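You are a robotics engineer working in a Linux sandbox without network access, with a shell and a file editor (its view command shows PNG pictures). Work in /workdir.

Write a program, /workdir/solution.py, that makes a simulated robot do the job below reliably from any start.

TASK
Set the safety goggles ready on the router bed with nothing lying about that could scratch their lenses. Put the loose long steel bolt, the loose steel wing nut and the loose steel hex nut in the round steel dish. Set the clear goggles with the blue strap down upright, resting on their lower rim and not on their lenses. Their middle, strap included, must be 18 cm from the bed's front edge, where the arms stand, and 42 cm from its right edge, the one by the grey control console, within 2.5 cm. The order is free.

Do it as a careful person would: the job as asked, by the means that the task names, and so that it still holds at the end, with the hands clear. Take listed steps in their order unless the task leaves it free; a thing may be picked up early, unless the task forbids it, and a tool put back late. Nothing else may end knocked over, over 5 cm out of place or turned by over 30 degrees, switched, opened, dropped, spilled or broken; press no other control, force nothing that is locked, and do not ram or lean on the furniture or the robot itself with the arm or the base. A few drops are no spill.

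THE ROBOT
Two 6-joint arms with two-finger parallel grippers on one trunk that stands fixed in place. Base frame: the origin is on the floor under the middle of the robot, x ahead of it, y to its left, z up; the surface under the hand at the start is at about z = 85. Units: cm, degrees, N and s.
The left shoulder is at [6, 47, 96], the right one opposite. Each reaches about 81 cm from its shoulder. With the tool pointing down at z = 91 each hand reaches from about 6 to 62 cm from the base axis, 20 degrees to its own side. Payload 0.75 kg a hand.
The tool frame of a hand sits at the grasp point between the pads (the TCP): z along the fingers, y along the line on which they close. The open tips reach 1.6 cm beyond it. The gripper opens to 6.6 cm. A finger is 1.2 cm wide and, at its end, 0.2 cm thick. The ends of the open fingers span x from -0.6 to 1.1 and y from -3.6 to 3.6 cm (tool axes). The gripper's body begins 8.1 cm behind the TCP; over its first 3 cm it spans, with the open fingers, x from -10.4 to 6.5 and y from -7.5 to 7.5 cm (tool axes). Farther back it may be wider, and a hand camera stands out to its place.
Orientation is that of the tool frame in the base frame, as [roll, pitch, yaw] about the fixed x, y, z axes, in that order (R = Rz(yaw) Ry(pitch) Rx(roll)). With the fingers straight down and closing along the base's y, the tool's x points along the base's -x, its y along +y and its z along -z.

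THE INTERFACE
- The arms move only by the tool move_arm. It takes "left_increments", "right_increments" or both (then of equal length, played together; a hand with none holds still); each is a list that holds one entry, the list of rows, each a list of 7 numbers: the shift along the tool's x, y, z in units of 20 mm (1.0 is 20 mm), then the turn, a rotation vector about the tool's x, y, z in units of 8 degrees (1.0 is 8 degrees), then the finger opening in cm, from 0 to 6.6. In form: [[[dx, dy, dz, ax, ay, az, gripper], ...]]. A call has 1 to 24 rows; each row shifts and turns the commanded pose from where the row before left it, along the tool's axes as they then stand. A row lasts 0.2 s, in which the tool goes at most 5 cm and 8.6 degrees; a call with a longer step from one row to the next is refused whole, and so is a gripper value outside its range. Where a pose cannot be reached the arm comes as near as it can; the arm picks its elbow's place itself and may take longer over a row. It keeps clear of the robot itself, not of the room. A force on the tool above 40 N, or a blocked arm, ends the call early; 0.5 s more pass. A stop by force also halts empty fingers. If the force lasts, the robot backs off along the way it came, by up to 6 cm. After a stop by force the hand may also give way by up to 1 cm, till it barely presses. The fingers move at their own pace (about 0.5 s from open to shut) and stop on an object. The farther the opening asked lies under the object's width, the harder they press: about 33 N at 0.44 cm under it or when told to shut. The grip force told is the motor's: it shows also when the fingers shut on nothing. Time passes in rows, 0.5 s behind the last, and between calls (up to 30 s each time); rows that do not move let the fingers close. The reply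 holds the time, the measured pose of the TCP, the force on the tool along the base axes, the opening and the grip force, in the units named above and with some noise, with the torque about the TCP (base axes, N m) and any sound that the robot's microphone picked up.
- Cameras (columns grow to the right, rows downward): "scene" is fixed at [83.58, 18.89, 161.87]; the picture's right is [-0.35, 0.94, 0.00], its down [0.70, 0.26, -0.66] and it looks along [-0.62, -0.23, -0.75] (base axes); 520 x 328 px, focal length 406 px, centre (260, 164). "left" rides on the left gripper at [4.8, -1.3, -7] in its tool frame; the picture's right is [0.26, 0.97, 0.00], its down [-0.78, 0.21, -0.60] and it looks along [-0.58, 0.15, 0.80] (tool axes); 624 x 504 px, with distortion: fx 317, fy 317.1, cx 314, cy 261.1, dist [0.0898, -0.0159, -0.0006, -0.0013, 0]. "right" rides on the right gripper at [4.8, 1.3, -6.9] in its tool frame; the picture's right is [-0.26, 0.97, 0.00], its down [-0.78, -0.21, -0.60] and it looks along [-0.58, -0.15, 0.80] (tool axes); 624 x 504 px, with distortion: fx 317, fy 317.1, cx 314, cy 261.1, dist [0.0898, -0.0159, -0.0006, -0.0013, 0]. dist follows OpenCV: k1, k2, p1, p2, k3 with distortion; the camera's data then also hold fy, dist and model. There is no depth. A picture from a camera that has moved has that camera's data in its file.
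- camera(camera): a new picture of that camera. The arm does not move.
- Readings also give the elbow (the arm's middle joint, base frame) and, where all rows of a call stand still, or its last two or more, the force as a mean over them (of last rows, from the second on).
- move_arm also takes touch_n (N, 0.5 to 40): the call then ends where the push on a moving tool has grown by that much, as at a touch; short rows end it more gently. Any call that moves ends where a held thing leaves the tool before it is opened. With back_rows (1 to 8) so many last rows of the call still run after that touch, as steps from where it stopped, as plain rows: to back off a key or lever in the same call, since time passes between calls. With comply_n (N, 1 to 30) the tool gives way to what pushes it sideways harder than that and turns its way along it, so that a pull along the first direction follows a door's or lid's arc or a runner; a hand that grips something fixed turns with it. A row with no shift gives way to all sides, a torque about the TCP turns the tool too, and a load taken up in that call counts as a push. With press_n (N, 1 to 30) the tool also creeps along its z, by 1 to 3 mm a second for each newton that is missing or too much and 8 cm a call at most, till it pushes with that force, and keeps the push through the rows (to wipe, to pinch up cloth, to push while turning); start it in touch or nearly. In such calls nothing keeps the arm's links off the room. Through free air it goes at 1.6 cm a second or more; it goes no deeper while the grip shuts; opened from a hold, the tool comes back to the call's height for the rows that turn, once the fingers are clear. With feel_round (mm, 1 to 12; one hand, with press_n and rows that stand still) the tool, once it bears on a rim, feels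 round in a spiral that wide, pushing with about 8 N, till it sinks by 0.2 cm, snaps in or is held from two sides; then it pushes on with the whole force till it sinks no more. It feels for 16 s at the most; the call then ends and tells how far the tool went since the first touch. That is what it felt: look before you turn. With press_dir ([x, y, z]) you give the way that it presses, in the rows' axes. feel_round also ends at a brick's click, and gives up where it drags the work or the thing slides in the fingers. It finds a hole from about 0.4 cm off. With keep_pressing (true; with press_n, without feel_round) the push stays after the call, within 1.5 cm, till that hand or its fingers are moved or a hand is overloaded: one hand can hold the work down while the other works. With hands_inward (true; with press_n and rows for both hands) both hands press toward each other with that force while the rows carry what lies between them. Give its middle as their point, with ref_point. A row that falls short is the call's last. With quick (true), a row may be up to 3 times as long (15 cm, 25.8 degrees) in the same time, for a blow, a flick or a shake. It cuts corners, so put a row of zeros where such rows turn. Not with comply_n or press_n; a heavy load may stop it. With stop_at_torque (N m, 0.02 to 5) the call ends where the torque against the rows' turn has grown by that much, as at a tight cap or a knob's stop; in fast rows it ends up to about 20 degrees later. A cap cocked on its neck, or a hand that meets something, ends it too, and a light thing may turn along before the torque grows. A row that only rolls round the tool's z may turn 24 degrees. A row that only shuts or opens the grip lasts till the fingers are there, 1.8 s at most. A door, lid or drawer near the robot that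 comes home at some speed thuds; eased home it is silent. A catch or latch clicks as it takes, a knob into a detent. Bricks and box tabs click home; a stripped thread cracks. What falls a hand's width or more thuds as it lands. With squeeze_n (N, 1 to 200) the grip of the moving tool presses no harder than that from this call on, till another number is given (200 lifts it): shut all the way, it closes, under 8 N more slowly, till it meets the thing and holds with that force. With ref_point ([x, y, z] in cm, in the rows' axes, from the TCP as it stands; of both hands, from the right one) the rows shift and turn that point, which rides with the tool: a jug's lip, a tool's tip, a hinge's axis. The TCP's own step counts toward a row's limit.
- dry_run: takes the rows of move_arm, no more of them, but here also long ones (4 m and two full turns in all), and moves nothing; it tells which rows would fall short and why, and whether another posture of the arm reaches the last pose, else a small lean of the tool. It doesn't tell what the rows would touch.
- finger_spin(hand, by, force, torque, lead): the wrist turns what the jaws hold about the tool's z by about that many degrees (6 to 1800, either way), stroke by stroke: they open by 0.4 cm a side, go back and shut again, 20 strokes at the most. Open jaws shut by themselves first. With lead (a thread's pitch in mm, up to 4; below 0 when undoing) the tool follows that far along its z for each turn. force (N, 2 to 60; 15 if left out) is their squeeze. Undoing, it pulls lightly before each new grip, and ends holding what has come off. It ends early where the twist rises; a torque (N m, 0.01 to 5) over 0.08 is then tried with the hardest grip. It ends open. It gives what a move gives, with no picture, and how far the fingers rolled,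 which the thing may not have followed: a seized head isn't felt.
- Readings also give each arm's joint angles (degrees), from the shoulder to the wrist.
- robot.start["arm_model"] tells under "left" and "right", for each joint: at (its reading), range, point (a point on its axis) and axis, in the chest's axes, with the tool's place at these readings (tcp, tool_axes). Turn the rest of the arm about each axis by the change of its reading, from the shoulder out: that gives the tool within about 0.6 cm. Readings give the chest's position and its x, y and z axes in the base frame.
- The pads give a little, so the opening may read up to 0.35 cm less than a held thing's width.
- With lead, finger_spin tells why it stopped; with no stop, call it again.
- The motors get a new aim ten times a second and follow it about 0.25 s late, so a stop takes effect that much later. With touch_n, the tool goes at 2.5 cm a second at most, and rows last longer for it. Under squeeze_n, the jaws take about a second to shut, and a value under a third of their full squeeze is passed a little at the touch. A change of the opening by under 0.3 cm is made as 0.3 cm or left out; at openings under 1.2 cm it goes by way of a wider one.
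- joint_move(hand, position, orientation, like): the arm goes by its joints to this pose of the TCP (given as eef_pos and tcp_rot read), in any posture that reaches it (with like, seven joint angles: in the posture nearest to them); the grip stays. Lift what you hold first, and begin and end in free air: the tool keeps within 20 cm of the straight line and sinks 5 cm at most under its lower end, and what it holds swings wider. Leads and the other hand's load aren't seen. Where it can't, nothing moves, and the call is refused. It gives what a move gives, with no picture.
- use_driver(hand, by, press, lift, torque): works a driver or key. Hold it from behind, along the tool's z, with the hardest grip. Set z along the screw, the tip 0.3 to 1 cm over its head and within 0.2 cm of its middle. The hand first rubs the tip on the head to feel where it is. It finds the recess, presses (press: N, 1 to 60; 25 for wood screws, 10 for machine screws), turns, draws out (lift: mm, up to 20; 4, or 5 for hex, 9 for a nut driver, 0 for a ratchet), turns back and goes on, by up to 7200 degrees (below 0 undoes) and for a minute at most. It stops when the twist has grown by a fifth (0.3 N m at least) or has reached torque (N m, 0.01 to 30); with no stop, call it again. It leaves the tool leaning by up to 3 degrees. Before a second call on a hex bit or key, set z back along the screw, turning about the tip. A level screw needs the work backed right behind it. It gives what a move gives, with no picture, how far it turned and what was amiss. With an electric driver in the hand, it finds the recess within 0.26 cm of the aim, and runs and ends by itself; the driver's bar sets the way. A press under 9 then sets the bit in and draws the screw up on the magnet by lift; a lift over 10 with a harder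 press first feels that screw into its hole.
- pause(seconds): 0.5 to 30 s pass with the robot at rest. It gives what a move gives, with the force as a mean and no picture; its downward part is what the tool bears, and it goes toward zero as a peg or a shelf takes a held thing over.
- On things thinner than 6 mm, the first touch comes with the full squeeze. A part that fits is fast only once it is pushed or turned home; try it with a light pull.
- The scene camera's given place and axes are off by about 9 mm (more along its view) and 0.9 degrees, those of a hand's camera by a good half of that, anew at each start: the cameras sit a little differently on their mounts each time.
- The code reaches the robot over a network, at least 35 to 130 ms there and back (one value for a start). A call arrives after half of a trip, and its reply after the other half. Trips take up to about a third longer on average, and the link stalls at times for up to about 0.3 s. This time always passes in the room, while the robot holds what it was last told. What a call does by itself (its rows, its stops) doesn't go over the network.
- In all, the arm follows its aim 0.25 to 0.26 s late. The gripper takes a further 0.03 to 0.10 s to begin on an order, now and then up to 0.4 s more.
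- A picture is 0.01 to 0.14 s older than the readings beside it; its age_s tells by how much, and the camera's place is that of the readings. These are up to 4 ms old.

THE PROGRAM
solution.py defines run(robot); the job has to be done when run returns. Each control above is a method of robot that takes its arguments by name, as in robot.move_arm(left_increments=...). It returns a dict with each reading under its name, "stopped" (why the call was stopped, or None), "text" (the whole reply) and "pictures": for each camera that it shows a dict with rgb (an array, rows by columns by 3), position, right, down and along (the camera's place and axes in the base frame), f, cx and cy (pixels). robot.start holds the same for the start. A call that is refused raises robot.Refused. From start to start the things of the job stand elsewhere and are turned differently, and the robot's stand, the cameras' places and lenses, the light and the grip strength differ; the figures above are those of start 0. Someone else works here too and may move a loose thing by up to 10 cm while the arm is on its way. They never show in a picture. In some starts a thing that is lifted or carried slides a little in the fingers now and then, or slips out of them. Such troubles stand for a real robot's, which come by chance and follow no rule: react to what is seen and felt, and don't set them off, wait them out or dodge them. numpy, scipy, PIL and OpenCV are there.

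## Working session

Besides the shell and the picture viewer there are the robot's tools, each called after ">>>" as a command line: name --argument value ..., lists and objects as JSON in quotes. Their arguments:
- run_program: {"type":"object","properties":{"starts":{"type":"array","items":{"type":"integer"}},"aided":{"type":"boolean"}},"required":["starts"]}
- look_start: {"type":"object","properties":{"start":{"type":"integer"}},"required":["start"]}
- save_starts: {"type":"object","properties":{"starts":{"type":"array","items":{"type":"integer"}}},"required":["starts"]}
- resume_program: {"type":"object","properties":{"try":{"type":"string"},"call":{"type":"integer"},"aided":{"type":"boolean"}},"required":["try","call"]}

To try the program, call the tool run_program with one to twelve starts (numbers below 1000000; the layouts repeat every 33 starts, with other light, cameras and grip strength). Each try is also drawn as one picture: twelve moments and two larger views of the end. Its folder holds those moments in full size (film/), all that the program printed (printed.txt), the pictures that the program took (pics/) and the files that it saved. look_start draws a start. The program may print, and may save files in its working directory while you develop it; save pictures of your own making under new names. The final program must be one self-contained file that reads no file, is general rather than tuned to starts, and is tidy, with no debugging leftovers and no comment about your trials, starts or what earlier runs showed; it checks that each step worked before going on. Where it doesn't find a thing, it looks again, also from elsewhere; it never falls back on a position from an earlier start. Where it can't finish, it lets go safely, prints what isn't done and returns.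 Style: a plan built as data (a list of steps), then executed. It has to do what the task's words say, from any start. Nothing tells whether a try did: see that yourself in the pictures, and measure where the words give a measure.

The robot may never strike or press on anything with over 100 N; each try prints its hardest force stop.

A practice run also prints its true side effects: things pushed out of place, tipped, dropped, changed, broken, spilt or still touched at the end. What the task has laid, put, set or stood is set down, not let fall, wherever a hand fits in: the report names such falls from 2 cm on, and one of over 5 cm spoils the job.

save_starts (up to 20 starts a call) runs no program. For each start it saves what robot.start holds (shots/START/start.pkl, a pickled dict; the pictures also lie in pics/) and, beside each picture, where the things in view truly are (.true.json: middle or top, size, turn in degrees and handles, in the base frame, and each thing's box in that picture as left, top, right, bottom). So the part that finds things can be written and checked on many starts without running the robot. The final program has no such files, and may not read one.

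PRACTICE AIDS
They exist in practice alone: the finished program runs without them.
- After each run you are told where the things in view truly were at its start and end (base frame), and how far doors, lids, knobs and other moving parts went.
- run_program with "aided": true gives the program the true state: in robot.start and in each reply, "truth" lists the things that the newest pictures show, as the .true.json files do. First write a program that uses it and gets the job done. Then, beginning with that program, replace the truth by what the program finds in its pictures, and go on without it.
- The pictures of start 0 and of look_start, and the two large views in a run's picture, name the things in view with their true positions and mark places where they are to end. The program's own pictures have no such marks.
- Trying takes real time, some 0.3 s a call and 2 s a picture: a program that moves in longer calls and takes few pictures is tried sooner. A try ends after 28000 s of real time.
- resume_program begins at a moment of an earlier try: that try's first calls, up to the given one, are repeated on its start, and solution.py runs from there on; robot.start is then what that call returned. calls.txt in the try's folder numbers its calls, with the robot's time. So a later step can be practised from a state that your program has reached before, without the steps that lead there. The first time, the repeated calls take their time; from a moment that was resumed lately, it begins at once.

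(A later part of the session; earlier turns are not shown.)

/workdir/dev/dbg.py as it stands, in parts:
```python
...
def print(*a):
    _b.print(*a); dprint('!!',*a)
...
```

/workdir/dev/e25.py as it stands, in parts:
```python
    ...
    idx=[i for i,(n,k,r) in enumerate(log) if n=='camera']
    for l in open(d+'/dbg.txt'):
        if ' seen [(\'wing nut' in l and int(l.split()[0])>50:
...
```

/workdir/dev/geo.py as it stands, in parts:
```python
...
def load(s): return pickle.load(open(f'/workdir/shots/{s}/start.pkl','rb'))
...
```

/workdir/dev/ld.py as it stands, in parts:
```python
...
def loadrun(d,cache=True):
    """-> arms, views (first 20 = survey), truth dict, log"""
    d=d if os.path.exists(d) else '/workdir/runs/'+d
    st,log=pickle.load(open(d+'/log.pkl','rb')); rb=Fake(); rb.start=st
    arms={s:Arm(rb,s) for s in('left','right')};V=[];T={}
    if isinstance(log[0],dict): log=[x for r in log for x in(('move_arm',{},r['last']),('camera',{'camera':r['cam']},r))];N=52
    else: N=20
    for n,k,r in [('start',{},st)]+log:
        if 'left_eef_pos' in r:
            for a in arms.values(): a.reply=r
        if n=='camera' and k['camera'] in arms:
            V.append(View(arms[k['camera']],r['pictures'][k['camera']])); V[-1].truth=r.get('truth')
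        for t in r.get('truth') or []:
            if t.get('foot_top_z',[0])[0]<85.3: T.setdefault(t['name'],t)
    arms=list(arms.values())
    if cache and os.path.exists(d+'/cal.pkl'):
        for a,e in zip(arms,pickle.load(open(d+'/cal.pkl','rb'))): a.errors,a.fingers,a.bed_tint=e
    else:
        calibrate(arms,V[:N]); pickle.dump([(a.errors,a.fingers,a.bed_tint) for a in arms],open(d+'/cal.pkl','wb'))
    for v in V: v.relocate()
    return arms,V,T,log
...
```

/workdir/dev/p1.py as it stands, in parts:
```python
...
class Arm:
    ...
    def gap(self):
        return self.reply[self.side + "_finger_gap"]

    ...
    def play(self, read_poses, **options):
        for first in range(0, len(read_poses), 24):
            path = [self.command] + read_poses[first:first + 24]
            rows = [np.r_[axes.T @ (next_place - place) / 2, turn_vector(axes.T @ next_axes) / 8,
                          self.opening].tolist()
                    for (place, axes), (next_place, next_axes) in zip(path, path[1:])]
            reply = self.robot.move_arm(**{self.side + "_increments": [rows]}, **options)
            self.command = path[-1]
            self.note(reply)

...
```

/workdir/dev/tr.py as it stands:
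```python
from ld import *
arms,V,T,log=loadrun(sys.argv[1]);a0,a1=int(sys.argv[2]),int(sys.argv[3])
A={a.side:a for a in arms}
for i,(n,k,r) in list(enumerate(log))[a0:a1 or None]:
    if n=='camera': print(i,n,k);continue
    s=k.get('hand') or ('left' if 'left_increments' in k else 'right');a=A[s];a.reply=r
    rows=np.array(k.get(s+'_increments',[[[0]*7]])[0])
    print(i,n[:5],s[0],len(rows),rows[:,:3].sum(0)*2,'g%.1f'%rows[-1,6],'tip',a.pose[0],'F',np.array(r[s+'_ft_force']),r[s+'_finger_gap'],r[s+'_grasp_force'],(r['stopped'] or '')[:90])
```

```bash
cd /workdir/dev; cat > e28.py <<'EOF'
from ld import *
import re
for d in sorted(glob.glob('/workdir/runs/01[0-3]*')+glob.glob('/workdir/runs/025*')):
    st,log=pickle.load(open(d+'/log.pkl','rb'));L=open(d+'/dbg.txt').read().split('\n');cur=None
    for j,l in enumerate(L):
        if ' grasp ' in l: cur=l
        if re.match(r'\d+ gap',l) and 'bolt' in cur:
            i=int(l.split()[0]);s='left' if 'left' in cur else 'right';out=[];t0=log[i][2]['time_s'];lost=''
            for n,k,r in log[i:i+14]:
                if n=='camera': continue
                if n!='move_arm' or k[s+'_increments'][0][-1][6]>0: break
                out.append(r[s+'_finger_gap'])
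                if r['stopped'] or out[-1]<.3: lost='LOST %.1fs'%(r['time_s']-t0);break
            print(d[-11:].replace('start',''),' '.join(cur.split()[7:12:2]),'tips',L[j-1].split(']')[0].split()[-1],'F%.0f'%log[i][2][s+'_grasp_force'],out[:3],out[-1],lost)
EOF
python3 e28.py
```

```text
Traceback (most recent call last):
  File "/workdir/dev/e28.py", line 14, in <module>
    print(d[-11:].replace('start',''),' '.join(cur.split()[7:12:2]),'tips',L[j-1].split(']')[0].split()[-1],'F%.0f'%log[i][2][s+'_grasp_force'],out[:3],out[-1],lost)
                                                                                                                                                        ~~~^^^^
IndexError: list index out of range
```

```bash
cd /workdir/dev; sed -i 's/out\[:3\],out\[-1\]/out[:3],out[-1:]/; s/\[0\]\[-1\]\[6\]>0: break/[0][-1][6]>0 and out: break/' e28.py; python3 e28.py > e28.txt; wc -l e28.txt; grep LOST e28.txt; echo; grep -v LOST e28.txt | tail -22
```

```text
60 e28.txt
011_11 0 -0 0 tips -0.19 F33 [0.84, 0.0] [0.0] LOST 1.8s
011_11 0 0 0 tips -0.21 F33 [0.84, 0.0] [0.0] LOST 2.5s
012_11 4 0 1 tips -0.11 F25 [0.0] [0.0] LOST 0.0s
013_26 14 1 10 tips 0.11 F33 [0.84, 0.0] [0.0] LOST 2.7s
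013_28 0 0 0 tips -0.01 F33 [0.85, 0.0] [0.0] LOST 3.1s
25_336 0 0 0 tips 0.15 F33 [0.84, 0.96, 0.0] [0.0] LOST 2.9s
25_351 0 0 0 tips -0.04 F23 [0.0] [0.0] LOST 0.0s

011_20 0 0 0 tips 0.01 F1 [0.8] [0.8] 
011_20 0 0 0 tips -0.04 F29 [0.83, 0.83, 0.83] [0.83] 
011_21 0 0 0 tips -0.12 F0 [0.81] [0.81] 
011_21 0 0 0 tips -0.17 F33 [0.83, 0.83, 0.83] [0.83] 
012_11 0 -0 0 tips -0.11 F33 [0.84, 0.84, 0.84] [0.84] 
012_22 7 -0 4 tips -0.07 F33 [0.83, 0.83, 0.83] [0.83] 
012_23 0 -0 0 tips 0.04 F33 [0.83, 0.83, 0.83] [0.83] 
012_24 7 -0 -1 tips 0.01 F33 [0.83, 0.83, 0.83] [0.83] 
012_25 0 0 0 tips 0.13 F32 [0.84, 0.84, 0.84] [0.84] 
012_26 7 0 5 tips 0.14 F33 [0.84, 0.84, 0.84] [0.84] 
012_27 0 0 0 tips -0.04 F30 [0.82, 0.82, 0.82] [0.84] 
012_28 0 0 0 tips -0.01 F33 [0.83, 0.83, 0.83] [0.83] 
012_28 14 -9 -10 tips 0.22 F33 [1.17, 1.17, 1.17] [1.16] 
012_29 0 0 0 tips 0.14 F22 [0.85, 0.85, 0.85] [0.85] 
012_30 0 0 0 tips -0.28 F21 [0.86, 0.84, 0.84] [0.86] 
012_31 0 0 0 tips 0.12 F34 [0.83, 0.83, 0.83] [0.83] 
012_32 0 0 0 tips -0.05 F33 [0.84, 0.84, 0.84] [0.83] 
013_26 20 1 5 tips 0.27 F33 [0.84, 0.84, 0.84] [0.84] 
013_28 0 0 0 tips 0.01 F33 [0.83, 0.83, 0.83] [0.83] 
25_330 0 0 0 tips -0.15 F23 [0.84, 0.84, 0.84] [0.84] 
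25_336 0 0 0 tips 0.12 F33 [0.84, 0.84, 0.84] [0.84] 
25_351 0 0 0 tips -0.09 F33 [0.82, 0.82, 0.82] [0.86] 
```

```bash
cd /workdir/dev; grep -n -A6 "grasp bolt" ../runs/025_start351/dbg.txt | cut -c1-110 | head -9; i=$(grep -A5 "grasp bolt" ../runs/025_start351/dbg.txt | grep " gap " | head -1 | cut -d' ' -f1); python3 tr.py 025_start351 $((i-2)) $((i+2)) | cut -c1-110;  i=$(grep -A5 "grasp bolt" ../runs/025_start336/dbg.txt | grep " gap " | head -1 | cut -d' ' -f1); python3 tr.py 025_start336 $((i-1)) $((i+3)) | cut -c1-110
```

```text
11:77 grasp bolt left across 90 lean 0 off 0 uneven 0 room 4.1
12-80 dish wrong 0.0 0.0
13-80 glance bolt [0.13 0.03] 1 0.85
14-89 [0.58, 0.41, 0.22, 0.07, -0.03, -0.04, -0.04] [-0.01 -0.07] 17.5
15-91 gap 0.0
16-91 !! put the bolt in the dish: the fingers do not hold the bolt
17-101 seen [('dish', [29.6, 14.1], 0.93)]
--
19:107 grasp bolt left across 90 lean 0 off 0 uneven 0 room 7.6
calibrated on 1278 matches, to 0.45 px
89 move_ l 1 [-0.    0.01 -0.39] g3.2 tip [37.02 30.94 84.96] F [ 2.8 -1.2 13.2] 3.24 1.4 
90 move_ l 3 [0. 0. 0.] g0.0 tip [36.94 31.11 84.96] F [ 0.5  1.8 11.4] 0.0 22.6 
91 move_ l 3 [0. 0. 0.] g0.0 tip [36.94 31.11 84.96] F [ 1.   2.5 10.6] 0.0 23.1 
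92 move_ l 3 [0. 0. 0.] g0.8 tip [36.99 31.02 84.95] F [-5.3  5.   8. ] 0.82 0.2 
calibrated on 1381 matches, to 0.28 px
89 move_ l 3 [0. 0. 0.] g0.0 tip [28.31 18.04 85.15] F [ 0.9 -2.2  3.8] 0.84 33.2 
90 move_ l 2 [-0.59  0.45 -3.08] g0.0 tip [28.28 18.02 86.58] F [ -1.2   1.6 -10.3] 0.84 33.2 
91 move_ l 6 [-2.74  1.58 -2.88] g0.0 tip [30.01 15.01 90.63] F [-8.6 13.6 -2.3] 0.96 0.1 
92 move_ l 13 [-10.     6.93  -0.24] g0.0 tip [30.08 15.02 90.63] F [0.4 2.2 0. ] 0.0 25.3 stopped in row 1 (l
```

```bash
cd /workdir && md5sum solution.py dev/final_v2.py && python3 -c "import ast;ast.parse(open('solution.py').read());print('parses')" && wc -l solution.py && grep -nE "open\(|pickle|truth|DBG|imwrite|\.save\(|np\.load" solution.py; tail -n 90 solution.py
```

```text
ffd8bc603665b3b44d8dbac1962a5c2e  solution.py
ffd8bc603665b3b44d8dbac1962a5c2e  dev/final_v2.py
parses
1426 solution.py
        self.seek(name)
        if name not in self.in_dish():
            self.uncover(name)
        if self.locate(name).in_dish:
            return
        self.locate("dish")
        grasp = self.pick(name, delivers)
        goal = plan_set_down(grasp, self.spots(), self.obstacles())
        self.carry(self.route_for_part(grasp, goal))
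        self.check_dish(grasp.arm.look())
        self.set_down(goal)
        if self.from_dish(name) < DISH_RADIUS:
            self.things[name].in_dish = True
            self.doubted.add("dish")
        self.seek(name, "dish")

    def return_dish(self):
        offsets = [np.zeros(2), *ring(1.2, 8)]
        self.slide_dish([(length(offset), offset - self.dish_shift) for offset in offsets])

    def set_goggles(self):
        def delivers(grasp):
            way = line(grasp.pose, grasp.shifted_to(mark), 5)
            return grasp.arm.reaches(*way, grasp.shifted_to(mark, HOVER))

        mark, lane = self.bed.place(FROM_FRONT, FROM_RIGHT), self.bed.place(FROM_FRONT - 2, FROM_RIGHT)
        self.locate("goggles")
        if self.goggles_are_set():
            return
        self.seek("dish")
        grasp = self.pick("goggles", delivers)
        routes = [[grasp.shifted_to(place, lift) for place in (grasp.thing.place, lane)]
                  for lift in (SKIM, 3.2, HOVER)]
        route = next((route for route in routes if is_free(grasp, route, self.obstacles())), routes[-1])
        self.carry(route + [grasp.shifted_to(mark, SKIM)])
        self.set_down(grasp.shifted_to(mark))
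        self.locate("goggles")

    def inspect(self):
        """Look the whole bed over once more; whatever is not as it should be is taken up again."""
        stowed = set(filter(self.is_stowed, PARTS))
        views = self.survey()
        self.doubted = set(NAMES)
        self.recognise(stowed | {"dish", "goggles"}, views, *WORK_AREA)
        self.inspected = True


@dataclass
class Step:
    title: str
    act: object         # a method of Job that does the step
    is_done: object     # one that tells whether it is done
    arguments: tuple = ()


PLAN = [
    Step("survey the bed", Job.get_bearings, Job.has_bearings),
    Step("put the wing nut in the dish", Job.stow, Job.is_stowed, ("wing nut",)),
    Step("put the bolt in the dish", Job.stow, Job.is_stowed, ("bolt",)),
    Step("put the hex nut in the dish", Job.stow, Job.is_stowed, ("hex nut",)),
    Step("slide the dish back to its place", Job.return_dish, Job.dish_is_back),
    Step("set the goggles on their mark", Job.set_goggles, Job.goggles_are_set),
    Step("look the result over", Job.inspect, Job.is_inspected),
]
ROUNDS, ATTEMPTS = 3, 4


def execute(job, step):
    for _ in range(ATTEMPTS):
        if step.is_done(job, *step.arguments):
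            return
        try:
            step.act(job, *step.arguments)
        except job.mishaps as mishap:
            print(f"{step.title}: {mishap}")
            job.recover()


def run(robot):
    job = Job(robot)
    for step in ROUNDS * PLAN:
        execute(job, step)
        if not job.has_bearings():
            break
    try:
        job.park()
    except job.mishaps as mishap:
        print(f"while parking: {mishap}")
    undone = [step.title for step in PLAN if not step.is_done(job, *step.arguments)]
    print("not done: " + "; ".join(undone) if undone else "all done")
```

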